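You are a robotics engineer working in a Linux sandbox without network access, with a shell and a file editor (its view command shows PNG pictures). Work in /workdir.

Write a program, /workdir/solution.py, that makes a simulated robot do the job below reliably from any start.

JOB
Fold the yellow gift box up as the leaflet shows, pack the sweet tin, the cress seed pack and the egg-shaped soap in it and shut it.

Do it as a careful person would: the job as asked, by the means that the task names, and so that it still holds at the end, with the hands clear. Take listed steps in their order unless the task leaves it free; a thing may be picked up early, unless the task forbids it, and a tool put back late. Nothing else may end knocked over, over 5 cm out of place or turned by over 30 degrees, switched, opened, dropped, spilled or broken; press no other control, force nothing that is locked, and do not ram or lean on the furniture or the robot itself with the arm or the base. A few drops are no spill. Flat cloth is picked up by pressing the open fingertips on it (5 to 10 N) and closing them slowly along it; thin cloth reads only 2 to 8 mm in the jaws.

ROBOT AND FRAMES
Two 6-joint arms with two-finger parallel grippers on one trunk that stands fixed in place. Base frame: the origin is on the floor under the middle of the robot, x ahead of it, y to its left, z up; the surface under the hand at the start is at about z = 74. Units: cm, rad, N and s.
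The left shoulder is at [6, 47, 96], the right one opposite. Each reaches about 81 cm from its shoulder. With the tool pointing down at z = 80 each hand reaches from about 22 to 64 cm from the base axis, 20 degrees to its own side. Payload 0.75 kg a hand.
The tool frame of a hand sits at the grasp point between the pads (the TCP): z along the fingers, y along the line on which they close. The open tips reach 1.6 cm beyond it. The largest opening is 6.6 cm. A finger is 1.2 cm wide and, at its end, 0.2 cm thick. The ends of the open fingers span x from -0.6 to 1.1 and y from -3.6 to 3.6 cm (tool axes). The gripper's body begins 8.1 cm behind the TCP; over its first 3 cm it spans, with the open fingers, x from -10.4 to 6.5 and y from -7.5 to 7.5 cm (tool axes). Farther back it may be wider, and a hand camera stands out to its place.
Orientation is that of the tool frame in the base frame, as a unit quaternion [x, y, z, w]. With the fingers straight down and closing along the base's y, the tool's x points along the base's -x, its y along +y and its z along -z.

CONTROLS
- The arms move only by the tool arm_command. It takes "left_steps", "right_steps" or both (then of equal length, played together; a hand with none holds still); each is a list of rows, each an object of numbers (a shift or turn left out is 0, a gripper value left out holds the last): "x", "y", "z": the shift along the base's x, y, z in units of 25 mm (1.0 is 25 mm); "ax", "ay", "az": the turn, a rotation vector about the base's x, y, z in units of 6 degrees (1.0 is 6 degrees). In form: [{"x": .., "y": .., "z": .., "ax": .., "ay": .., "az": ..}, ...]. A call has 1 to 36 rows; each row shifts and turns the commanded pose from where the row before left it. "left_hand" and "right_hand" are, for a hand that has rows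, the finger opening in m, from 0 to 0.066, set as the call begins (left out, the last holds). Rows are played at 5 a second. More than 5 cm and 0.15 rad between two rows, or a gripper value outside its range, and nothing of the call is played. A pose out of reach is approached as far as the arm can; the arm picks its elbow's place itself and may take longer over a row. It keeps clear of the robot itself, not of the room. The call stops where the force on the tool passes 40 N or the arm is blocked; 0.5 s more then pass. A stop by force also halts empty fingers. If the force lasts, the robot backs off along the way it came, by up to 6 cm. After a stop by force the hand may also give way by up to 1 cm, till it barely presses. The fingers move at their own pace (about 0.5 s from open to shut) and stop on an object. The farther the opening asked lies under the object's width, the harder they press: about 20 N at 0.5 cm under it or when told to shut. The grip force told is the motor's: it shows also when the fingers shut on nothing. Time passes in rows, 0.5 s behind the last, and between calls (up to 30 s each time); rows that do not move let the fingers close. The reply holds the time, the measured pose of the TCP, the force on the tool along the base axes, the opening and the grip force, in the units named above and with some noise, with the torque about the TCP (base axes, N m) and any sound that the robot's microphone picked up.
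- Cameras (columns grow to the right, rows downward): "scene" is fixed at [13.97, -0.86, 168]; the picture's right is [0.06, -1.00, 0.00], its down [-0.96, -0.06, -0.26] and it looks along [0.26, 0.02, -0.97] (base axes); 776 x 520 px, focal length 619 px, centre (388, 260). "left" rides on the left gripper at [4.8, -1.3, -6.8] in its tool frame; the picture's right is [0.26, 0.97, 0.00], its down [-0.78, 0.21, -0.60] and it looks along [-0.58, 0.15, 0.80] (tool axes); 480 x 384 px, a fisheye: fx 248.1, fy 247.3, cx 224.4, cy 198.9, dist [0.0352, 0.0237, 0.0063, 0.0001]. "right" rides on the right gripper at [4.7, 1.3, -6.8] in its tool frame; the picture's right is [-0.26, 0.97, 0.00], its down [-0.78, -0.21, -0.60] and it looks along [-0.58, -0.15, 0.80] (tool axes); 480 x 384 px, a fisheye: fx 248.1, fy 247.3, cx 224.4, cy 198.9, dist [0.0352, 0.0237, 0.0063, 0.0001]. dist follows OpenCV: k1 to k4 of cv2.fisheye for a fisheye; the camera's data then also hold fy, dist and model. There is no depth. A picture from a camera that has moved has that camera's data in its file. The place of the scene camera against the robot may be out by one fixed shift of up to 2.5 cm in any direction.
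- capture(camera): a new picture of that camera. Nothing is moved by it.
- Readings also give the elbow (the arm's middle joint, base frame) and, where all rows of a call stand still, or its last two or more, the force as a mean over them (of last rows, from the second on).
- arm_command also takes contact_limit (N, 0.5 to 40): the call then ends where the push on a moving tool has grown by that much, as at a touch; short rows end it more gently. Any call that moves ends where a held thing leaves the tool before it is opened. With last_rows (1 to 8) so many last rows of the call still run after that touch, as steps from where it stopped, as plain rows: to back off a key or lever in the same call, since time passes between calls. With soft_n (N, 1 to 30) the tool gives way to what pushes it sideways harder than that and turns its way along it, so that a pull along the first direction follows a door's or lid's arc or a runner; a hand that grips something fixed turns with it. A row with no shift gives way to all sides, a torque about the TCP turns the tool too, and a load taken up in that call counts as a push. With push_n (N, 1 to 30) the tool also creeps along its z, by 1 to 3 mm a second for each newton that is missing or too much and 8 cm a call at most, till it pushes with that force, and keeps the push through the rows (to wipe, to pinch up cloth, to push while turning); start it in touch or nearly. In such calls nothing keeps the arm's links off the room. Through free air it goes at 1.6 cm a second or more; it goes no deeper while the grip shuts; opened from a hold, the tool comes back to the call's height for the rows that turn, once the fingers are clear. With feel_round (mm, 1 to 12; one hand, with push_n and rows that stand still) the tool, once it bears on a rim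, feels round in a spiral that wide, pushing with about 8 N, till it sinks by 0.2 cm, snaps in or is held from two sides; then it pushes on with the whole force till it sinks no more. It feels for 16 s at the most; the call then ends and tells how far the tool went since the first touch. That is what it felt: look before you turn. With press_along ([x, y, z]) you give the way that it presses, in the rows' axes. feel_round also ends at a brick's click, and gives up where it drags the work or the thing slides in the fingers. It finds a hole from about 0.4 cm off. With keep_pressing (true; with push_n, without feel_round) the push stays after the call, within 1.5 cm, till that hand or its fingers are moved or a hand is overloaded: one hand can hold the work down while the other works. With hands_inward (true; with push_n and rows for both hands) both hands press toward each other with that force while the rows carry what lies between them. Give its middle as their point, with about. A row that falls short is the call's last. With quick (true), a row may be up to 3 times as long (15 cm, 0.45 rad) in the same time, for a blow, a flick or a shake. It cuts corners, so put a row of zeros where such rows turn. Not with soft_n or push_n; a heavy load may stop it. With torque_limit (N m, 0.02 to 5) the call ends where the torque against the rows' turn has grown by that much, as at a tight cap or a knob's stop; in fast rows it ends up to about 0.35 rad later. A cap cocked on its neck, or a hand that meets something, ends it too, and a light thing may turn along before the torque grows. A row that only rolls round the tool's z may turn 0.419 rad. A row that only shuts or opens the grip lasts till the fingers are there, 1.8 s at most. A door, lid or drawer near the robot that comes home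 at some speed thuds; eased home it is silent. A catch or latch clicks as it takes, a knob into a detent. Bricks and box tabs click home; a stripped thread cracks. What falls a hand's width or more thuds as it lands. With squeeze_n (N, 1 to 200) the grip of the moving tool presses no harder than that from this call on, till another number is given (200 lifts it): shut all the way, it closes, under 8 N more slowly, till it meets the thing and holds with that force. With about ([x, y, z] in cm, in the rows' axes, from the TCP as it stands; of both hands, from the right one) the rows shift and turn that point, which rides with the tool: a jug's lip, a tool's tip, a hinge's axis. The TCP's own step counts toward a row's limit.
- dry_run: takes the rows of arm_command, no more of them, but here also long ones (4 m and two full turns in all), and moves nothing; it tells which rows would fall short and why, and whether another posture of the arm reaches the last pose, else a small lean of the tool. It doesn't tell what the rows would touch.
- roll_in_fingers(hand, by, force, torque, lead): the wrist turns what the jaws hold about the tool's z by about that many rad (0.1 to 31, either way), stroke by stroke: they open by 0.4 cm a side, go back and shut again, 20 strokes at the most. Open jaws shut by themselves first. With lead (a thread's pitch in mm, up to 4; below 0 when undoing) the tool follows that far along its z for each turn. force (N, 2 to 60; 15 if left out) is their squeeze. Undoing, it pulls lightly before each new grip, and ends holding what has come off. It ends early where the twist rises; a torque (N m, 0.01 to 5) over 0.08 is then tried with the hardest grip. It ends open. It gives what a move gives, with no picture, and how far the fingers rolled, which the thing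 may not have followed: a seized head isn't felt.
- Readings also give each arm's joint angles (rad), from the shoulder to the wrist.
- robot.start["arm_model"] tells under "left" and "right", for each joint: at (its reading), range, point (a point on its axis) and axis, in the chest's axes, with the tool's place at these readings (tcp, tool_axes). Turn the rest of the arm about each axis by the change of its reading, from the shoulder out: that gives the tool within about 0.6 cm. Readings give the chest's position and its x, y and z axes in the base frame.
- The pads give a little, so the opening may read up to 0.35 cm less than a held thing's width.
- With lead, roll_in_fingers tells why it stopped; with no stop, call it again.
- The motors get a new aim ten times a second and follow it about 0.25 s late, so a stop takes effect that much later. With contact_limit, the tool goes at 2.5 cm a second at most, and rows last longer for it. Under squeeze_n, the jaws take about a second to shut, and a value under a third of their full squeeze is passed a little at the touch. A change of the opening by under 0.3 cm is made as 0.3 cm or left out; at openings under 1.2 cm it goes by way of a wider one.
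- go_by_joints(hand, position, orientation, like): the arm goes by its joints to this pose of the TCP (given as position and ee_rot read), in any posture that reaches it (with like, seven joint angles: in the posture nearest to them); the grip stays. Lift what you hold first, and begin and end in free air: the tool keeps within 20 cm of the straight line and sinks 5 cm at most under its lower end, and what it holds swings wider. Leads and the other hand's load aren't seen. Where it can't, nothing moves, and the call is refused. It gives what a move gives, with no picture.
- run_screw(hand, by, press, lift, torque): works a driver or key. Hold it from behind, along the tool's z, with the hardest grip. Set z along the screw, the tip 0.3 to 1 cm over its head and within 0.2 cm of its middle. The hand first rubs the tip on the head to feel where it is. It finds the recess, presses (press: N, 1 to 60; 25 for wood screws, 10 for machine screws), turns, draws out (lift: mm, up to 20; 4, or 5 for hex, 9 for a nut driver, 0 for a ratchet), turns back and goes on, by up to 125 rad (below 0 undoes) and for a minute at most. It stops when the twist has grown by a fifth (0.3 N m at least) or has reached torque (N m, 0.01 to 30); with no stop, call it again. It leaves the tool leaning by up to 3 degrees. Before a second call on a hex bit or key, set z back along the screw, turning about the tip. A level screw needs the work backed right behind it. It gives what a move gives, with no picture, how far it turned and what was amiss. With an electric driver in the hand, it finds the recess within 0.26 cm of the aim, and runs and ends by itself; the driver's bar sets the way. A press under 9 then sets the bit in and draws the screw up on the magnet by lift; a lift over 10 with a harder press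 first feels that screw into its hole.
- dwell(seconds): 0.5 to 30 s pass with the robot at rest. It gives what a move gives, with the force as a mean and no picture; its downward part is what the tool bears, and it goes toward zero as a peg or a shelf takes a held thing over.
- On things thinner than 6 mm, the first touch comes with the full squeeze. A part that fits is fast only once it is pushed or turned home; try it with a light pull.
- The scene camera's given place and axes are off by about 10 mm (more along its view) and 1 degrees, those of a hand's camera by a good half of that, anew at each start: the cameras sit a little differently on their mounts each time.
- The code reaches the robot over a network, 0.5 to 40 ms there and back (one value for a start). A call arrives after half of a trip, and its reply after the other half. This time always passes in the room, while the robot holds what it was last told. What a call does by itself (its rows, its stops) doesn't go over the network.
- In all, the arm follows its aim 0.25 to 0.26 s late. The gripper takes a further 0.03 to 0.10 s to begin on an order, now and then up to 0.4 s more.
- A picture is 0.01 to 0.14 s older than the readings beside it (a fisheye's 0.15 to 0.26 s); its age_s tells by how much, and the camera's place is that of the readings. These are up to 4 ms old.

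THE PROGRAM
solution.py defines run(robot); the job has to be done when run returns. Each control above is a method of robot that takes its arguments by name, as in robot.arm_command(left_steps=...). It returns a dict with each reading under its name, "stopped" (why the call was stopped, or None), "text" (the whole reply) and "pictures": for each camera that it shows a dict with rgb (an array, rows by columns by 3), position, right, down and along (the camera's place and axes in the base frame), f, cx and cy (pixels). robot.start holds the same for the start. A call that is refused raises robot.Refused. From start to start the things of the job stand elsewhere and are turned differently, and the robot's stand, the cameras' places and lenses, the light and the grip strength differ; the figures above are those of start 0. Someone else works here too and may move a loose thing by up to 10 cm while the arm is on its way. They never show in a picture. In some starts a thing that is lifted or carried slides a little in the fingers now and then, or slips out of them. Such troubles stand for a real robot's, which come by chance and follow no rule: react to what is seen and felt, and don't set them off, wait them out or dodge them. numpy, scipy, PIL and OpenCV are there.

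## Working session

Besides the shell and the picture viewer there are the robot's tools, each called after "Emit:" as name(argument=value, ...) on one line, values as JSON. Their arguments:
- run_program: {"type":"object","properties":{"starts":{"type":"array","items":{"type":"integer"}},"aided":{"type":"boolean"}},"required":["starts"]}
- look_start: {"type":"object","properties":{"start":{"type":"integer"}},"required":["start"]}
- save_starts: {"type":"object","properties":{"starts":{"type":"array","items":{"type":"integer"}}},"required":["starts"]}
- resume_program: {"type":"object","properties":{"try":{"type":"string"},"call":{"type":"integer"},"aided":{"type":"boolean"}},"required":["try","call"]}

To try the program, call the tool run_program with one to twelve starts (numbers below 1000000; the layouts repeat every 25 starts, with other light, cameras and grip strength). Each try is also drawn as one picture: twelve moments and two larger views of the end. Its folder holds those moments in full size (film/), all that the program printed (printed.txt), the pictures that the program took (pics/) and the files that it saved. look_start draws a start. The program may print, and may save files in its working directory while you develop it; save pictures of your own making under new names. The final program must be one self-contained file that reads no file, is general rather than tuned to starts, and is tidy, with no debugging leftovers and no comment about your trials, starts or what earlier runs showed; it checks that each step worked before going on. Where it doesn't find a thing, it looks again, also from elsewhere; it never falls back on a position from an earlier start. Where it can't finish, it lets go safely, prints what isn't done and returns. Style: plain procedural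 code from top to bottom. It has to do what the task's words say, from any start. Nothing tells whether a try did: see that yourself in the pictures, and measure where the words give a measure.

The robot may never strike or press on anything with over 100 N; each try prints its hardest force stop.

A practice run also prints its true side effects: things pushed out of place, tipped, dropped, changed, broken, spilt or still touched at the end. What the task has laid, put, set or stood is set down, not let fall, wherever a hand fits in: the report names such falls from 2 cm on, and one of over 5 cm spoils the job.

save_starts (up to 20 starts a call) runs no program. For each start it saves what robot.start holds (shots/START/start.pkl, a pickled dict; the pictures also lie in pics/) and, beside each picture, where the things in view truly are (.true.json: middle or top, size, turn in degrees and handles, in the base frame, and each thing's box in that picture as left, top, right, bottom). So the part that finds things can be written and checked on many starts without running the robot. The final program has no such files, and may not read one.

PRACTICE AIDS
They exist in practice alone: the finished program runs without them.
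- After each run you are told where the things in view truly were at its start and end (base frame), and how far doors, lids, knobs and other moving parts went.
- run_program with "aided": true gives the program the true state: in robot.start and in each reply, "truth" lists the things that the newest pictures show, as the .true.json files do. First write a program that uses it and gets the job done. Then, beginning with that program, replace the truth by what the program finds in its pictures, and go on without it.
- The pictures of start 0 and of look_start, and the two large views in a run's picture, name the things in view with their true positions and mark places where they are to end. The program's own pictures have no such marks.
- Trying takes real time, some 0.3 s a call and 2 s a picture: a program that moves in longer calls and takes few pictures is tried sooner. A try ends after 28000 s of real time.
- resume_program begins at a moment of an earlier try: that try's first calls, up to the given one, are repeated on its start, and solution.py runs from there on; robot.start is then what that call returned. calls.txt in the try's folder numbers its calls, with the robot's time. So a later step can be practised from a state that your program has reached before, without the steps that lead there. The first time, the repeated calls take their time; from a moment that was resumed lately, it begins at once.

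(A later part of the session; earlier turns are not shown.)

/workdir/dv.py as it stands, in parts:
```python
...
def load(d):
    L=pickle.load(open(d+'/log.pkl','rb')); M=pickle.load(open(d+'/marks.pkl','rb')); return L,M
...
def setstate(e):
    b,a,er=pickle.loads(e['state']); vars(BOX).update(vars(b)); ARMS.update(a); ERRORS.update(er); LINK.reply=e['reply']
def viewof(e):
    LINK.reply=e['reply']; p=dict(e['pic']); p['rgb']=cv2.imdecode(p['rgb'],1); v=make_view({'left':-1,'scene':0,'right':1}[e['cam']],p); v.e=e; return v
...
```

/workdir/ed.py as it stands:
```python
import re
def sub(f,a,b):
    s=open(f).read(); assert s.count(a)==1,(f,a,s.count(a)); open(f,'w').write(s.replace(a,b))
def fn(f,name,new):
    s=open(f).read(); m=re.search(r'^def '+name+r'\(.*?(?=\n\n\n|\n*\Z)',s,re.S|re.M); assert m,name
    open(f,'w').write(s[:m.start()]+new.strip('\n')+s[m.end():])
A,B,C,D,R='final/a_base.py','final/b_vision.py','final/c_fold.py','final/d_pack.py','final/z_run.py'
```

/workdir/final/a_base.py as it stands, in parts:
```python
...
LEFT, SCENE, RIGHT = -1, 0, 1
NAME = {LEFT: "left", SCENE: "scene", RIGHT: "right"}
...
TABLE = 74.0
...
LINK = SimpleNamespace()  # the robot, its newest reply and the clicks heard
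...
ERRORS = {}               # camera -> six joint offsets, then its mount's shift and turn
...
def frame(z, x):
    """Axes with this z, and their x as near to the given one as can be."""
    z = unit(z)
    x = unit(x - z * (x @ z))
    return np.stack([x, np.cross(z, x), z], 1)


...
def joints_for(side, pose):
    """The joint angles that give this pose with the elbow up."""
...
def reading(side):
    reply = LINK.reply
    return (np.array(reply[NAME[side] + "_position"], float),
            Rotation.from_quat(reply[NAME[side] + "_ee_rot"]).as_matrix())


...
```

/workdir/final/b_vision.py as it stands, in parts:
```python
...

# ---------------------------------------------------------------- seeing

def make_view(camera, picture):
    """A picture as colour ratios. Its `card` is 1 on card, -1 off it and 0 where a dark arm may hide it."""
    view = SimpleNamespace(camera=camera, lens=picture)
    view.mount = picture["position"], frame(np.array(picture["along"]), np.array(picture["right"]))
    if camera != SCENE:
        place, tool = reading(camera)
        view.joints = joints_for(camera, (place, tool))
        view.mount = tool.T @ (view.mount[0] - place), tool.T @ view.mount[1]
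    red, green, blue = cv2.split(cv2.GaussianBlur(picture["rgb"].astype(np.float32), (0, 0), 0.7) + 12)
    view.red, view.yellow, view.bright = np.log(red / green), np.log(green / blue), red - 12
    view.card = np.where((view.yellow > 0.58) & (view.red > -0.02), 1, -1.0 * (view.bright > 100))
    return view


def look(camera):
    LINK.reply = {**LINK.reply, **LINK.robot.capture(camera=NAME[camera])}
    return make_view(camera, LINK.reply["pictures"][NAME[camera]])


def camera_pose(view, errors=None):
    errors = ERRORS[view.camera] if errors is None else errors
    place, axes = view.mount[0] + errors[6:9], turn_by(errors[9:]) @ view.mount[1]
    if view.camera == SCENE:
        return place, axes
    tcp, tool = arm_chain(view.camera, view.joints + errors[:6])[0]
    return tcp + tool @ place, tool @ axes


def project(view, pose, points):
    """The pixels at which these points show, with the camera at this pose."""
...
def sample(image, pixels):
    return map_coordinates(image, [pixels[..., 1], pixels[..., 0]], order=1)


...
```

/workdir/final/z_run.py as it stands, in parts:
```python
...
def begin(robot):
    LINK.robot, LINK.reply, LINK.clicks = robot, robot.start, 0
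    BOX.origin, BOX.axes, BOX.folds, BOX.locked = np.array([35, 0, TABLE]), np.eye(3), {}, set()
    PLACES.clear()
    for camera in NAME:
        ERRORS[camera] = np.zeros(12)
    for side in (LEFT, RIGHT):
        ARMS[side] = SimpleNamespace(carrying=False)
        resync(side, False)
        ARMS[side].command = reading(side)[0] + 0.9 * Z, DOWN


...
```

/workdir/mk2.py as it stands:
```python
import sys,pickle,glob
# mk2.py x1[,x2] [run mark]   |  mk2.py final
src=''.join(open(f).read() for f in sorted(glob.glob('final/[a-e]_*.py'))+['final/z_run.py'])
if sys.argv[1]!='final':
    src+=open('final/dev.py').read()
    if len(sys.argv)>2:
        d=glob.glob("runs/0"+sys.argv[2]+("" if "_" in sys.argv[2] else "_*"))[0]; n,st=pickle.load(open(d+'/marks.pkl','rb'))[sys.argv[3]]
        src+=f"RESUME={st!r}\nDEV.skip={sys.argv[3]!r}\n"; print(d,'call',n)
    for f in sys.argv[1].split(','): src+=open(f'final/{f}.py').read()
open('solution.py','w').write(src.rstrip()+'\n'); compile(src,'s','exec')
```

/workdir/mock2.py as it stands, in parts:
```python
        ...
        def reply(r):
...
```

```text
truly, parts that move: yellow gift box right back ear turns from 90 (shut) to 0 (open) degrees: 0 at the start, -4.7 to 172 on the way, 89.5 at the end; yellow gift box right outer wall turns from 90 (shut) to 0 (open) degrees: 0 at the start, 0 to 90.5 on the way, 89.5 at the end; yellow gift box back wall turns from 90 (shut) to 0 (open) degrees: -0 at the start, -0 to 92.7 on the way, 91.4 at the end; yellow gift box right wall top turns from 90 (shut) to 0 (open) degrees: 0 at the start, 0 to 103.1 on the way, 93.9 at the end; yellow gift box right inner wall turns from 90 (shut) to 0 (open) degrees: 0 at the start, 0 to 106.7 on the way, 85.3 at the end; yellow gift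 box left inner wall turns from 90 (shut) to 0 (open) degrees: -0 at the start, -0 to 107.6 on the way, 84.6 at the end; yellow gift box left wall top turns from 90 (shut) to 0 (open) degrees: -0 at the start, -0 to 103.2 on the way, 94.6 at the end; yellow gift box left front ear turns from 90 (shut) to 0 (open) degrees: -0 at the start, -71 to 172.1 on the way, 89.4 at the end

start 11921: the program ran to its end; ended at 856 s after 465 calls; force stops 0; side effects: none; picture: runs/063_start11921/film.png
truly, at the start (base frame, cm): yellow gift box middle [34.7, 10.4, 74.1], turned -109.0 degrees; sweet tin middle [41.0, 25.4, 75.1], turned -23.0 degrees; yellow gift box inside top [35.1, 10.3, 74.2], turned -109.0 degrees; cress seed pack middle [62.3, 13.9, 74.9], turned 121.0 degrees; egg-shaped soap middle [52.5, -23.2, 74.9], turned 179.0 degrees; yellow gift box right back ear middle [38.4, -2.0, 74.1], turned to 0.0 degrees (shut 90.0, open 0.0); yellow gift box right lid wing middle [46.2, -3.7, 74.1], turned to 0.0 degrees (shut 90.0, open 0.0); yellow gift box right inner wall middle [29.3, -5.4, 74.1], turned to -0.0 degrees (shut 90.0, open 0.0); yellow gift box right wall top middle [30.2, -2.8, 74.1], turned to -0.0 degrees (shut 90.0, open 0.0); yellow gift box right outer wall middle [31.1, -0.1, 74.1], turned to -0.0 degrees (shut 90.0, open 0.0); yellow gift box lid middle [49.2, 5.5, 74.1], turned to -0.0 degrees (shut 90.0, open 0.0); yellow gift box back wall middle [42.0, 8.0, 74.1], turned to -0.0 degrees (shut 90.0, open 0.0); yellow gift box left outer wall middle [38.3, 21.0, 74.1], turned to -0.0 degrees (shut 90.0, open 0.0); yellow gift box left front ear middle [31.0, 22.9, 74.1], turned to -0.0 degrees (shut 90.0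, open 0.0); yellow gift box left wall top middle [39.2, 23.7, 74.1], turned to 0.0 degrees (shut 90.0, open 0.0); yellow gift box right front ear middle [24.2, 2.9, 74.1], turned to -0.0 degrees (shut 90.0, open 0.0)
truly, at the end (base frame, cm): yellow gift box middle [36.7, 6.9, 74.1], turned -95.0 degrees; yellow gift box inside top [37.1, 6.9, 74.2], turned -95.0 degrees; yellow gift box left wall top middle [37.3, 15.3, 79.3], turned to 87.9 degrees (shut 90.0, open 0.0); yellow gift box left outer wall middle [37.4, 15.5, 76.7], turned to 89.5 degrees (shut 90.0, open 0.0); yellow gift box left inner wall middle [37.3, 15.0, 76.8], turned to 91.3 degrees (shut 90.0, open 0.0); yellow gift box lid middle [36.6, 6.9, 79.1], turned to 90.6 degrees (shut 90.0, open 0.0); yellow gift box front wall middle [31.5, 7.3, 76.7], turned to 89.0 degrees (shut 90.0, open 0.0); yellow gift box tuck flap middle [31.7, 7.3, 76.7], turned to 89.0 degrees (shut 90.0, open 0.0); yellow gift box back wall middle [41.7, 6.5, 76.7], turned to 91.4 degrees (shut 90.0, open 0.0)
truly, parts that move: yellow gift box right back ear turns from 90 (shut) to 0 (open) degrees: 0 at the start, -6.4 to 172 on the way, 89.5 at the end; yellow gift box right lid wing turns from 90 (shut) to 0 (open) degrees: 0 at the start, 0 to 172 on the way, 90.7 at the end; yellow gift box right inner wall turns from 90 (shut) to 0 (open) degrees: -0 at the start, -0 to 106.4 on the way, 89.5 at the end; yellow gift box right wall top turns from 90 (shut) to 0 (open) degrees: -0 at the start, -0.1 to 103.4 on the way, 89.7 at the end; yellow gift box right outer wall turns from 90 (shut) to 0 (open) degrees: -0 at the start, -0 to 90.5 on the way, 89.5 at the end; yellow gift box lid turns from 90 (shut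) to 0 (open) degrees: -0 at the start, -0.6 to 90.9 on the way, 90.6 at the end; yellow gift box back wall turns from 90 (shut) to 0 (open) degrees: -0 at the start, -0.1 to 92.4 on the way, 91.4 at the end; yellow gift box left outer wall turns from 90 (shut) to 0 (open) degrees: -0 at the start, -0 to 90.5 on the way, 89.5 at the end

start 13023: the program ran to its end; ended at 829 s after 451 calls; force stops 0; side effects: none; picture: runs/063_start13023/film.png
truly, at the start (base frame, cm): yellow gift box middle [30.8, -9.7, 74.1], turned -106.0 degrees; sweet tin middle [27.4, 20.5, 74.9], turned 145.0 degrees; yellow gift box inside top [31.2, -9.8, 74.2], turned -106.0 degrees; cress seed pack middle [36.0, 22.0, 74.9], turned -175.0 degrees; egg-shaped soap middle [38.0, -38.2, 74.9], turned -75.0 degrees; yellow gift box right back ear middle [35.1, -22.0, 74.1], turned to 0.0 degrees (shut 90.0, open 0.0); yellow gift box right lid wing middle [42.9, -23.3, 74.1], turned to 0.0 degrees (shut 90.0, open 0.0); yellow gift box right outer wall middle [27.6, -20.5, 74.1], turned to -0.0 degrees (shut 90.0, open 0.0); yellow gift box back wall middle [38.2, -11.9, 74.1], turned to -0.0 degrees (shut 90.0, open 0.0); yellow gift box right wall top middle [26.9, -23.2, 74.1], turned to -0.0 degrees (shut 90.0, open 0.0); yellow gift box lid middle [45.5, -14.0, 74.1], turned to -0.0 degrees (shut 90.0, open 0.0); yellow gift box left inner wall middle [35.5, 6.4, 74.1], turned to -0.0 degrees (shut 90.0, open 0.0); yellow gift box left wall top middle [34.7, 3.7, 74.1], turned to -0.0 degrees (shut 90.0, open 0.0); yellow gift box right inner wall middle [26.1, -25.8, 74.1], turned to -0.0 degrees (shut 90.0, open 0.0); yellow gift box left outer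 wall middle [33.9, 1.0, 74.1], turned to -0.0 degrees (shut 90.0, open 0.0); yellow gift box left front ear middle [26.5, 2.5, 74.1], turned to -0.0 degrees (shut 90.0, open 0.0)
truly, at the end (base frame, cm): yellow gift box inside top [37.7, 7.8, 74.2], turned -93.0 degrees; yellow gift box left wall top middle [37.7, 16.2, 79.3], turned to 87.8 degrees (shut 90.0, open 0.0); yellow gift box left outer wall middle [37.7, 16.4, 76.7], turned to 89.5 degrees (shut 90.0, open 0.0); yellow gift box left inner wall middle [37.7, 15.9, 76.8], turned to 91.4 degrees (shut 90.0, open 0.0); yellow gift box lid middle [37.2, 7.8, 79.1], turned to 90.9 degrees (shut 90.0, open 0.0); yellow gift box front wall middle [32.1, 8.1, 76.7], turned to 89.1 degrees (shut 90.0, open 0.0); yellow gift box tuck flap middle [32.3, 8.1, 76.6], turned to 88.6 degrees (shut 90.0, open 0.0); yellow gift box back wall middle [42.3, 7.5, 76.7], turned to 91.3 degrees (shut 90.0, open 0.0)
truly, parts that move: yellow gift box right back ear turns from 90 (shut) to 0 (open) degrees: 0 at the start, -6.8 to 172 on the way, 89.5 at the end; yellow gift box right lid wing turns from 90 (shut) to 0 (open) degrees: 0 at the start, 0 to 172 on the way, 91.9 at the end; yellow gift box right outer wall turns from 90 (shut) to 0 (open) degrees: -0 at the start, -0.1 to 90.5 on the way, 89.5 at the end; yellow gift box back wall turns from 90 (shut) to 0 (open) degrees: -0 at the start, -0 to 91.5 on the way, 91.3 at the end; yellow gift box right wall top turns from 90 (shut) to 0 (open) degrees: -0 at the start, -0 to 103.4 on the way, 95.3 at the end; yellow gift box lid turns from 90 (shut) to 0 (open) degrees: -0 at the start, -0.2 to 91 on the way, 90.9 at the end; yellow gift box left inner wall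 turns from 90 (shut) to 0 (open) degrees: -0 at the start, -0 to 106.5 on the way, 91.4 at the end; yellow gift box left wall top turns from 90 (shut) to 0 (open) degrees: -0 at the start, -0 to 103.6 on the way, 87.8 at the end

start 14124: the program ran to its end; ended at 875 s after 491 calls; force stops 0; side effects: none; picture: runs/063_start14124/film.png
truly, at the start (base frame, cm): yellow gift box middle [34.4, -8.1, 74.1], turned -98.0 degrees; sweet tin middle [26.8, 13.1, 74.9], turned 146.0 degrees; yellow gift box inside top [34.8, -8.2, 74.2], turned -98.0 degrees; cress seed pack middle [55.0, 7.9, 74.9], turned -71.0 degrees; egg-shaped soap middle [40.4, -34.8, 74.9], turned -67.0 degrees; yellow gift box left front ear middle [28.4, 3.3, 74.1], turned to -0.0 degrees (shut 90.0, open 0.0); yellow gift box right back ear middle [40.5, -19.6, 74.1], turned to 0.0 degrees (shut 90.0, open 0.0); yellow gift box right inner wall middle [32.1, -24.8, 74.1], turned to -0.0 degrees (shut 90.0, open 0.0); yellow gift box right lid wing middle [48.4, -19.8, 74.1], turned to 0.0 degrees (shut 90.0, open 0.0); yellow gift box right wall top middle [32.5, -22.0, 74.1], turned to -0.0 degrees (shut 90.0, open 0.0); yellow gift box left wall top middle [36.3, 5.8, 74.1], turned to -0.0 degrees (shut 90.0, open 0.0); yellow gift box left outer wall middle [36.0, 3.0, 74.1], turned to -0.0 degrees (shut 90.0, open 0.0); yellow gift box left inner wall middle [36.7, 8.5, 74.1], turned to -0.0 degrees (shut 90.0, open 0.0); yellow gift box right outer wall middle [32.9, -19.2, 74.1], turned to -0.0 degrees (shut 90.0, open 0.0); yellow gift box front wall middle [26.8, -7.1, 74.1], turned to 0.0 degrees (shut 90.0, open 0.0); yellow gift box left back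 ear middle [43.3, 1.3, 74.1], turned to 0.0 degrees (shut 90.0, open 0.0)
truly, at the end (base frame, cm): yellow gift box inside top [37.9, 7.2, 74.2], turned -95.0 degrees; yellow gift box left wall top middle [38.2, 15.5, 79.3], turned to 93.9 degrees (shut 90.0, open 0.0); yellow gift box left outer wall middle [38.3, 15.8, 76.7], turned to 89.5 degrees (shut 90.0, open 0.0); yellow gift box left lid wing middle [38.1, 14.9, 77.2], turned to 90.7 degrees (shut 90.0, open 0.0); yellow gift box left inner wall middle [38.2, 15.3, 76.7], turned to 85.3 degrees (shut 90.0, open 0.0); yellow gift box lid middle [37.5, 7.2, 79.1], turned to 90.6 degrees (shut 90.0, open 0.0); yellow gift box front wall middle [32.4, 7.6, 76.7], turned to 89.1 degrees (shut 90.0, open 0.0); yellow gift box tuck flap middle [32.6, 7.6, 76.7], turned to 88.9 degrees (shut 90.0, open 0.0); yellow gift box back wall middle [42.6, 6.8, 76.7], turned to 91.3 degrees (shut 90.0, open 0.0)
truly, parts that move: yellow gift box left front ear turns from 90 (shut) to 0 (open) degrees: -0 at the start, -67.2 to 172 on the way, 89.4 at the end; yellow gift box right back ear turns from 90 (shut) to 0 (open) degrees: 0 at the start, -5.7 to 172.1 on the way, 89.5 at the end; yellow gift box right inner wall turns from 90 (shut) to 0 (open) degrees: -0 at the start, -0 to 110 on the way, 85.7 at the end; yellow gift box right lid wing turns from 90 (shut) to 0 (open) degrees: 0 at the start, 0 to 172 on the way, 90.9 at the end; yellow gift box right wall top turns from 90 (shut) to 0 (open) degrees: -0 at the start, -0.1 to 103.6 on the way, 93.5 at the end; yellow gift box left wall top turns from 90 (shut) to 0 (open) degrees: -0 at the start, -0.1 to 103.2 on the way, 93.9 at the end; yellow gift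 box left outer wall turns from 90 (shut) to 0 (open) degrees: -0 at the start, -0 to 90.5 on the way, 89.5 at the end; yellow gift box left inner wall turns from 90 (shut) to 0 (open) degrees: -0 at the start, -0 to 106.3 on the way, 85.3 at the end
```

```bash
cd /workdir; ls runs/063_start9715/pics/*.png | sed 's/.*\///; s/.png//' | tail -n +24 | tr '\n' ' '; echo; ls runs/063_start8613/pics/*.png | sed 's/.*\///; s/.png//' | tail -22 | tr '\n' ' '; cat runs/063_start9715/pics/$(ls runs/063_start9715/pics | grep right.json | tail -1) | tr -d ' \n' | cut -c1-600; echo; cat dv.py
```

```text
067_right 069_scene 070_scene 071_right 072_left 076_right 077_scene 080_right 081_scene 083_scene 084_scene 085_scene 087_right 097_scene 099_left 100_scene 109_scene 111_right 112_scene 121_scene 122_right 123_left 127_right 128_scene 131_right 132_scene 135_left 136_scene 139_right 140_scene 143_left 144_scene 147_left 148_scene 
450_scene 451_left 457_scene 458_left 459_scene 460_right 461_left 465_right 466_scene 469_right 471_scene 472_left 473_scene 474_left 475_right 476_scene 478_right 483_scene 484_left 485_scene 486_left 487_right {"position":[27.93,-23.98,103.09],"right":[-0.9316,0.3558,0.0741],"down":[0.336,0.7654,0.5489],"along":[0.1386,0.5362,-0.8326],"f":248.1,"cx":224.4,"cy":198.9,"fy":247.3,"dist":[0.0352,0.0237,0.0063,0.0001],"model":"fisheye","age_s":0.216}

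import pickle,glob,sys
from solution import *
def load(d):
    L=pickle.load(open(d+'/log.pkl','rb')); M=pickle.load(open(d+'/marks.pkl','rb')); return L,M
def setmark(M,name):
    n,b,a,e,LINK.reply,LINK.clicks,pl=pickle.loads(M[name][1]); vars(BOX).update(b); ARMS.update(a); ERRORS.update(e)
def setstate(e):
    b,a,er=pickle.loads(e['state']); vars(BOX).update(vars(b)); ARMS.update(a); ERRORS.update(er); LINK.reply=e['reply']
def viewof(e):
    LINK.reply=e['reply']; p=dict(e['pic']); p['rgb']=cv2.imdecode(p['rgb'],1); v=make_view({'left':-1,'scene':0,'right':1}[e['cam']],p); v.e=e; return v
def draw(v,edges=None,match=None,k=1):
    im=cv2.resize(v.lens['rgb'],None,fx=k,fy=k,interpolation=cv2.INTER_CUBIC)
    edges=card_edges(BOX.origin,BOX.axes,BOX.folds) if edges is None else edges
    for P,c in ((project(v,camera_pose(v),edges[:,0]),(0,0,255)),(match.pixels if match else [],(255,0,0))):
        for p in P:
            x,y=np.round((p+.5)*k-.5).astype(int)
            if 0<=x<im.shape[1] and 0<=y<im.shape[0]: im[y,x]=c
    return im
def sheet(ims,cols,f='pics/a.png'):
    h=max(i.shape[0] for i in ims); w=max(i.shape[1] for i in ims); ims=[np.pad(i,((0,h-i.shape[0]),(0,w-i.shape[1]),(0,0))) for i in ims]; ims+=[ims[0]*0]*(-len(ims)%cols)
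    cv2.imwrite(f,np.vstack([np.hstack(ims[i:i+cols]) for i in range(0,len(ims),cols)])[...,::-1])
def truepose(T):
    P=lambda n:np.array(T['yellow gift box '+n]['pivot']); b=T['yellow gift box']
    return f"z{b['centre'][2]-74:.1f} tilt{b['tilt']} F{P('front wall')[2]-74:.1f} B{P('back wall')[2]-74:.1f} L{P('left outer wall')[2]-74:.1f} R{P('right outer wall')[2]-74:.1f}"
```

```bash
cd /workdir && python - <<'EOF'
import cv2,numpy as np
def t(d,n):
    im=cv2.resize(cv2.imread(f'runs/063_start{d}/pics/{n}.png'),(440,310),interpolation=cv2.INTER_AREA); cv2.putText(im,f'{d} {n}',(4,16),0,.55,(0,0,255),2); return im
cv2.imwrite('/tmp/a.png',np.vstack([np.hstack([t(9715,n) for n in r]) for r in (('069_scene','076_right','077_scene'),('080_right','081_scene','083_scene'))]))
cv2.imwrite('/tmp/b.png',np.vstack([np.hstack([t(8613,n) for n in r]) for r in (('471_scene','472_left','478_right'),('485_scene','486_left','487_right'))]))
EOF
ls runs/063_start9715/pics/*.png | sed 's/.*\///; s/.png//' | head -24 | tail -6 | tr '\n' ' '
```

```text
054_right 056_right 059_right 062_right 064_right 067_right 
```

View /tmp/a.png

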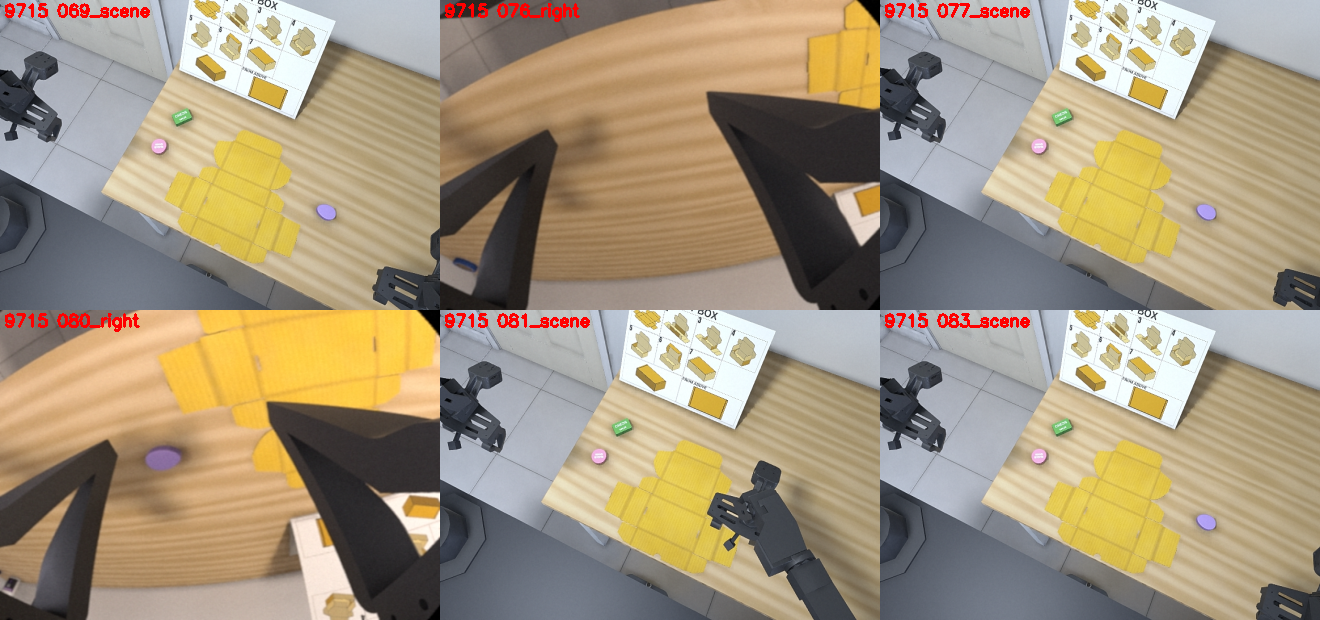

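View /tmp/b.png

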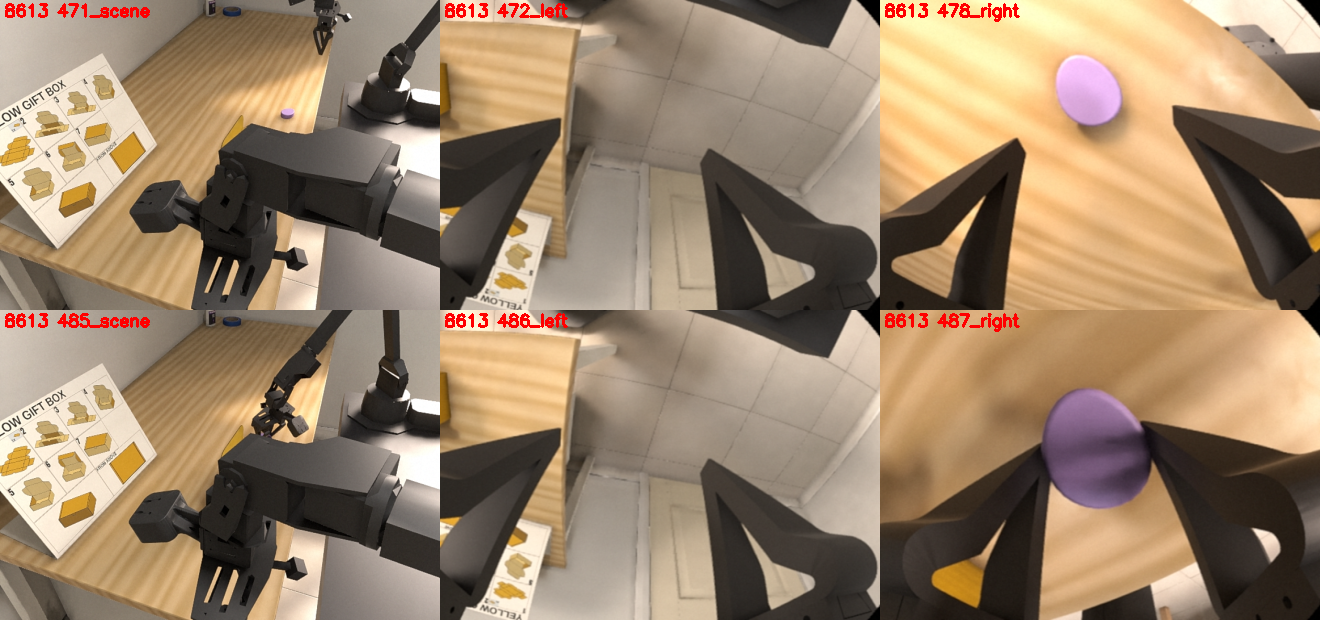

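Emit:
save_starts(starts=[9715,8613,20000,20001,20002,20003,20004,20005,20006,20007,20008,20009,20010,20011,20012,20013,20014,20015,20016,20017])

```text
shots/9715: start.pkl, pics/000_scene.true.json, pics/000_right.true.json, pics/000_left.true.json
shots/8613: start.pkl, pics/000_scene.true.json, pics/000_right.true.json, pics/000_left.true.json
shots/20000: start.pkl, pics/000_scene.true.json, pics/000_right.true.json, pics/000_left.true.json
shots/20001: start.pkl, pics/000_scene.true.json, pics/000_right.true.json, pics/000_left.true.json
shots/20002: start.pkl, pics/000_scene.true.json, pics/000_right.true.json, pics/000_left.true.json
shots/20003: start.pkl, pics/000_scene.true.json, pics/000_right.true.json, pics/000_left.true.json
shots/20004: start.pkl, pics/000_scene.true.json, pics/000_right.true.json, pics/000_left.true.json
shots/20005: start.pkl, pics/000_scene.true.json, pics/000_right.true.json, pics/000_left.true.json
shots/20006: start.pkl, pics/000_scene.true.json, pics/000_right.true.json, pics/000_left.true.json
shots/20007: start.pkl, pics/000_scene.true.json, pics/000_right.true.json, pics/000_left.true.json
shots/20008: start.pkl, pics/000_scene.true.json, pics/000_right.true.json, pics/000_left.true.json
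shots/20009: start.pkl, pics/000_scene.true.json, pics/000_right.true.json, pics/000_left.true.json
shots/20010: start.pkl, pics/000_scene.true.json, pics/000_right.true.json, pics/000_left.true.json
shots/20011: start.pkl, pics/000_scene.true.json, pics/000_right.true.json, pics/000_left.true.json
shots/20012: start.pkl, pics/000_scene.true.json, pics/000_right.true.json, pics/000_left.true.json
shots/20013: start.pkl, pics/000_scene.true.json, pics/000_right.true.json, pics/000_left.true.json
shots/20014: start.pkl, pics/000_scene.true.json, pics/000_right.true.json, pics/000_left.true.json
shots/20015: start.pkl, pics/000_scene.true.json, pics/000_right.true.json, pics/000_left.true.json
shots/20016: start.pkl, pics/000_scene.true.json, pics/000_right.true.json, pics/000_left.true.json
shots/20017: start.pkl, pics/000_scene.true.json, pics/000_right.true.json, pics/000_left.true.json
```

```bash
cd /workdir
ls shots | tr '\n' ' '; ls shots/9715 shots/9715/pics; python -c "
import json;t=json.load(open('/workdir/shots/9715/pics/000_scene.true.json'));print(type(t));t=t if isinstance(t,list) else t[list(t)[0]];print([x for x in t if 'tin' in x['name']])"
```

```text
0 1 10 11 12 13 14 15 16 17 18 19 2 20 20000 20001 20002 20003 20004 20005 20006 20007 20008 20009 20010 20011 20012 20013 20014 20015 20016 20017 21 22 23 24 3 4 5 6 7 8 8613 9 9715 shots/9715:
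pics
start.pkl

shots/9715/pics:
000_left.json
000_left.png
000_left.true.json
000_right.json
000_right.png
000_right.true.json
000_scene.json
000_scene.png
000_scene.true.json
<class 'dict'>Traceback (most recent call last):
  File "<string>", line 2, in <module>
    import json;t=json.load(open('/workdir/shots/9715/pics/000_scene.true.json'));print(type(t));t=t if isinstance(t,list) else t[list(t)[0]];print([x for x in t if 'tin' in x['name']])
                                                                                                                                                                ^
TypeError: 'float' object is not iterable
```

```bash
cd /workdir && python -c "
import json;t=json.load(open('/workdir/shots/9715/pics/000_scene.true.json'));print({k:type(v) for k,v in t.items()});l=[v for v in t.values() if isinstance(v,list)][0];print([x for x in l if 'tin' in x['name'] or 'soap' in x['name']])"
cat > t47.py <<'EOF'
# colour stats of wood/card/things in the second scene picture (arms at rest) and hand views, over all full runs
import glob,json,cv2,numpy as np,pickle
np.set_printoptions(precision=2,suppress=True,linewidth=200)
def ratios(f):
    b,g,r=cv2.split(cv2.GaussianBlur(cv2.imread(f).astype(np.float32),(0,0),.7)+12); return np.log(r/g),np.log(g/b),r-12
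def proj(c,P):
    d=P-np.array(c['position']); s=np.stack([d@c['right'],d@c['down'],d@c['along']],-1); n=np.linalg.norm(s[...,:2],axis=-1); a=np.arctan2(n,s[...,2])
    rad=np.minimum(a,1.7)*np.polyval([*c['dist'][::-1],1],np.minimum(a,1.7)**2) if 'dist' in c else np.tan(np.minimum(a,1.4))
    return np.array([c['cx'],c['cy']])+s[...,:2]/n[...,None]*rad[...,None]*c['f']
G=np.array([(x,y,74) for x in np.arange(24,56,.7) for y in np.arange(-45,25,.7)])
out={}
seen=set()
for d in sorted(glob.glob('runs/0[56]*_start*'))[::-1]:
    s=int(d.split('start')[1]); F=sorted(glob.glob(d+'/pics/*.png'))
    if s in seen or len(F)<30: continue
    seen.add(s)
    for cam in('scene','left','right'):
        V=[]
        for f in [f for f in F[:26] if f.endswith(cam+'.png') and '000_' not in f][:10 if cam!='scene' else 1]:
            c=json.load(open(f[:-4]+'.json')); R=np.dstack(ratios(f)); p=proj(c,G).round().astype(int); ok=(p>=0).all(1)&(p[:,0]<R.shape[1])&(p[:,1]<R.shape[0]); V.append(R[p[ok,1],p[ok,0]])
        V=np.vstack(V); V=V[V[:,2]>100]; out[s,cam]=(np.median(V[V[:,1]<.58],0),np.median(V[V[:,1]>.58],0),(V[:,1]<.58).mean(),np.percentile(V[V[:,1]<.58,0],10))
pickle.dump(out,open('/tmp/col.pkl','wb'))
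for cam in('scene','left','right'):
    for k,n in((0,'wood'),(1,'card')):
        a=np.array([v[k] for (s,c),v in out.items() if c==cam]); print(cam,n,len(a),'min',a.min(0),'med',np.median(a,0),'max',a.max(0),'sd',a.std(0))
    print(' wood share',np.percentile([v[2] for (s,c),v in out.items() if c==cam],[0,50,100]))
print(out[9715,'scene'])
EOF
python t47.py
```

```text
{'time_s': <class 'float'>, 'things': <class 'list'>}
[{'name': 'sweet tin', 'centre': [44.0, 24.6, 74.9], 'size': [4.6, 4.6, 1.9], 'yaw': 118.0, 'tilt': 0, 'foot_top_z': [74.0, 75.9], 'box': [289, 236, 295, 250]}, {'name': 'egg-shaped soap', 'centre': [47.0, -27.7, 74.9], 'size': [4.0, 5.4, 1.8], 'yaw': 1.0, 'tilt': 0, 'foot_top_z': [74.0, 75.8], 'box': [557, 343, 592, 370]}]
scene wood 52 min [  0.07   0.19 150.29] med [  0.17   0.27 198.5 ] max [  0.24   0.39 238.8 ] sd [ 0.03  0.04 18.88]
scene card 52 min [  0.1    0.71 164.82] med [  0.21   0.9  217.33] max [  0.28   1.04 253.98] sd [ 0.04  0.06 21.39]
 wood share [0.53 0.62 0.93]
left wood 52 min [  0.09   0.17 160.04] med [  0.18   0.27 195.54] max [  0.23   0.37 237.13] sd [ 0.03  0.04 17.3 ]
left card 52 min [  0.14   0.8  165.48] med [  0.22   0.91 206.8 ] max [  0.27   1.03 250.09] sd [ 0.03  0.05 19.02]
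 wood share [0.49 0.53 0.68]
right wood 52 min [  0.11   0.17 156.71] med [  0.17   0.28 188.8 ] max [  0.26   0.39 254.41] sd [ 0.03  0.04 21.43]
right card 52 min [  0.08   0.76 173.72] med [  0.22   0.92 208.19] max [  0.3    1.02 254.66] sd [ 0.04  0.05 21.86]
 wood share [0.3  0.46 0.59]
(array([  0.09,   0.19, 203.59], dtype=float32), array([  0.11,   0.8 , 228.53], dtype=float32), np.float64(0.5980819529206626), np.float32(0.061067183))
```

```bash
cd /workdir && python - <<'EOF'
from ed import *
fn(B,'make_view','''
def make_view(camera, picture):
    """A picture as colour ratios. Its `card` is 1 on card, -1 off it and 0 where a dark arm may hide it."""
    view = SimpleNamespace(camera=camera, lens=picture)
    view.mount = picture["position"], frame(np.array(picture["along"]), np.array(picture["right"]))
    if camera != SCENE:
        place, tool = reading(camera)
        view.joints = joints_for(camera, (place, tool))
        view.mount = tool.T @ (view.mount[0] - place), tool.T @ view.mount[1]
    red, green, blue = cv2.split(cv2.GaussianBlur(picture["rgb"].astype(np.float32), (0, 0), 0.7) + 12)
    view.red, view.yellow, view.bright = np.log(red / green), np.log(green / blue), red - 12
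    remove_cast(view)
    view.card = np.where((view.yellow > 0.58) & (view.red > -0.02), 1, -1.0 * (view.bright > 100))
    return view


def remove_cast(view):
    """Take out the camera's colour cast, judged by the bare table when enough of it last showed."""
    table = np.mgrid[24:56:0.7, -50:25:0.7, TABLE:TABLE + 1].reshape(3, -1).T
    pixels = project(view, camera_pose(view), table)
    red, yellow, bright = (sample(image, pixels) for image in (view.red, view.yellow, view.bright))
    wood = (abs(red - WOOD_RED) < 0.2) & (abs(yellow - WOOD_YELLOW) < 0.23) & (bright > 100) & (bright < 250)
    if wood.sum() > 400:
        CASTS[view.camera] = np.median(red[wood]) - WOOD_RED, np.median(yellow[wood]) - WOOD_YELLOW
    view.red -= CASTS[view.camera][0]
    view.yellow -= CASTS[view.camera][1]
''')
sub(B,'''# ---------------------------------------------------------------- seeing

''','''# ---------------------------------------------------------------- seeing

WOOD_RED, WOOD_YELLOW = 0.17, 0.27  # the table's log(red / green) and log(green / blue) in white light
CASTS = {}  # camera -> what it adds to those two ratios


''')
sub(R,'''        ERRORS[camera] = np.zeros(12)
''','''        ERRORS[camera], CASTS[camera] = np.zeros(12), (0, 0)
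''')
EOF
python mk2.py x2; sed -i 's/^def load(d):/CASTS.update({c:(0,0) for c in NAME})\ndef load(d):\n    CASTS.update({c:(0,0) for c in NAME})/' dv.py
cat > t48.py <<'EOF'
from dv import *
import json,collections
np.set_printoptions(precision=2,suppress=True,linewidth=200)
D=collections.defaultdict(list); J=[]
def note(v,name,c,tag):
    P=np.array([(c[0]+a,c[1]+b,75.85) for a in np.arange(-3,3.1,.2) for b in np.arange(-3,3.1,.2) if a*a+b*b<(9 if tag[0]=='s' else 3)]); px=project(v,camera_pose(v),P)
    r,y,b=(sample(i,px) for i in(v.red,v.yellow,v.bright)); m=(r-y>.19) if name[0]!='c' else (r<-.1)&(y>.12)
    if m.sum()>150: D[name].append((np.median(r[m]),np.median(y[m]),*CASTS[v.camera],np.median(b[m]),tag))
for d in sorted(glob.glob('shots/*')):
    CASTS.update({c:(0,0) for c in NAME}); ERRORS.update({c:np.zeros(12) for c in NAME}); LINK.reply=pickle.load(open(d+'/start.pkl','rb')); v=make_view(0,LINK.reply['pictures']['scene'])
    for t in json.load(open(d+'/pics/000_scene.true.json'))['things']:
        if 'yellow' not in t['name']: note(v,t['name'],t['centre'],d)
for d in sorted(glob.glob('runs/05[479]_*')):
    L,M=load(d); cs=collections.defaultdict(list)
    for e in L:
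        if e['call']=='capture' and (e['n']<M['clear_table'][0] or M.get('fold_left_side',(9999,))[0]<e['n']<M.get('pack_all',(9999,))[0]):
            setstate(e); v=viewof(e); cs[v.camera].append(CASTS[v.camera])
            if e['n']>M['prepare'][0]:
                for n,t in e['truth'].items():
                    if 'yellow' not in n: note(v,n,t['centre'],f'{d[5:]} {e["n"]} {e["cam"]}')
    J.append([np.ptp(cs[c],axis=0) for c in NAME])
print('cast range within a start',np.mean(J,0).ravel(),np.max(J,0).ravel())
for n,l in D.items():
    a=np.array([x[:5] for x in l]); q=[0,1,10,50,90,99,100]; print(n,len(a))
    for k,f in(('warm',[1,1,0,0,0]),('warm raw',[1,1,1,1,0]),('magenta',[1,-1,0,0,0]),('magenta raw',[1,-1,1,-1,0])) if n[0]!='c' else (('red',[1,0,0,0,0]),('yellow',[0,1,0,0,0])):
        x=a@f; print('  ',k,np.percentile(x,q),l[x.argmin()][5],'|',l[x.argmax()][5])
EOF
time python t48.py
```

```text
cast range within a start [0.04 0.09 0.01 0.01 0.02 0.06] [0.15 0.23 0.02 0.02 0.08 0.22]
sweet tin 839
   warm [0.06 0.15 0.21 0.28 0.35 0.4  0.48] shots/20010 | 059_start35 67 left
   warm raw [0.05 0.08 0.18 0.28 0.4  0.58 0.6 ] shots/20010 | 059_start26 457 scene
   magenta [0.23 0.3  0.43 0.49 0.55 0.6  0.63] 057_start1 82 left | 057_start1 326 right
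   magenta raw [0.16 0.29 0.4  0.48 0.54 0.62 0.64] 059_start26 79 left | 057_start1 326 right
cress seed pack 720
   red [-0.46 -0.43 -0.37 -0.3  -0.25 -0.18 -0.12] 059_start38 348 right | 059_start48 77 right
   yellow [0.19 0.33 0.43 0.5  0.6  0.68 0.76] 059_start48 77 right | 054_start2 67 left
egg-shaped soap 731
   warm [-0.23 -0.21 -0.18 -0.15 -0.06  0.02  0.19] 054_start2 343 scene | 059_start38 371 right
   warm raw [-0.33 -0.24 -0.18 -0.14 -0.    0.06  0.12] shots/9715 | 059_start26 477 scene
   magenta [0.25 0.3  0.4  0.49 0.52 0.53 0.54] 059_start38 371 right | 059_start35 55 right
   magenta raw [0.26 0.28 0.4  0.49 0.51 0.53 0.56] 059_start26 397 left | 059_start38 56 right
real	0m23.526s
user	0m22.280s
sys	0m1.271s
```

```bash
cd /workdir && python - <<'EOF'
from ed import *
fn(B,'remove_cast','''
def remove_cast(view):
    """Take out the camera's colour cast, judged by the bare table in all its pictures so far."""
    table = np.mgrid[24:56:0.7, -50:25:0.7, TABLE:TABLE + 1].reshape(3, -1).T
    pixels, casts = project(view, camera_pose(view), table), CASTS[view.camera]
    red, yellow, bright = (sample(image, pixels) for image in (view.red, view.yellow, view.bright))
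    wood = (abs(red - WOOD_RED) < 0.2) & (abs(yellow - WOOD_YELLOW) < 0.23) & (bright > 100)
    if wood.sum() > 400:
        casts.append((np.median(red[wood]) - WOOD_RED, np.median(yellow[wood]) - WOOD_YELLOW))
    too_red, too_yellow = np.median(casts or [(0, 0)], axis=0)
    view.red -= too_red
    view.yellow -= too_yellow
''')
sub(B,'CASTS = {}  # camera -> what it adds to those two ratios','CASTS = {}  # camera -> what each of its pictures added to those two ratios')
sub(R,'np.zeros(12), (0, 0)','np.zeros(12), []')
EOF
python mk2.py x2; sed -i 's/{c:(0,0) for c in NAME}/{c:[] for c in NAME}/' dv.py t48.py; sed -i 's/\*CASTS\[v.camera\]/*np.median(CASTS[v.camera] or [(0,0)],axis=0)/; s/append(CASTS\[v.camera\])/append(np.median(CASTS[v.camera] or [(0,0)],axis=0))/' t48.py; python t48.py; python - <<'EOF'
import cv2,numpy as np,glob
F=sorted(glob.glob('/workdir/shots/200*/pics/000_scene.png'))
T=[cv2.putText(cv2.resize(cv2.imread(f),(260,174),interpolation=cv2.INTER_AREA),f.split('/')[3],(4,14),0,.5,(0,0,255),1) for f in F]+[]
T+= [T[0]*0]*2
cv2.imwrite('/tmp/a.png',np.vstack([np.hstack(T[i:i+5]) for i in range(0,20,5)]))
EOF
```

```text
cast range within a start [0.01 0.03 0.   0.01 0.01 0.02] [0.03 0.07 0.02 0.02 0.04 0.03]
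sweet tin 845
   warm [0.08 0.14 0.21 0.27 0.35 0.4  0.41] shots/20010 | 057_start29 371 scene
   warm raw [0.05 0.08 0.18 0.28 0.4  0.58 0.6 ] shots/20010 | 059_start26 457 scene
   magenta [0.24 0.3  0.43 0.49 0.55 0.62 0.66] 054_start1 82 left | 059_start38 320 right
   magenta raw [0.15 0.28 0.4  0.48 0.54 0.62 0.64] 059_start26 79 left | 057_start1 326 right
cress seed pack 719
   red [-0.45 -0.43 -0.37 -0.3  -0.25 -0.17 -0.13] 059_start30 351 right | 057_start43 56 right
   yellow [0.17 0.32 0.43 0.5  0.6  0.65 0.73] 059_start48 77 right | 057_start43 349 right
egg-shaped soap 741
   warm [-0.21 -0.2  -0.17 -0.15 -0.05  0.05  0.09] 059_start35 64 right | 054_start36 90 left
   warm raw [-0.33 -0.24 -0.18 -0.14  0.    0.09  0.18] shots/9715 | 059_start26 79 left
   magenta [0.22 0.3  0.39 0.49 0.52 0.54 0.61] 054_start2 88 left | 057_start38 56 right
   magenta raw [0.15 0.27 0.39 0.49 0.51 0.53 0.56] 059_start26 79 left | 059_start38 56 right
```

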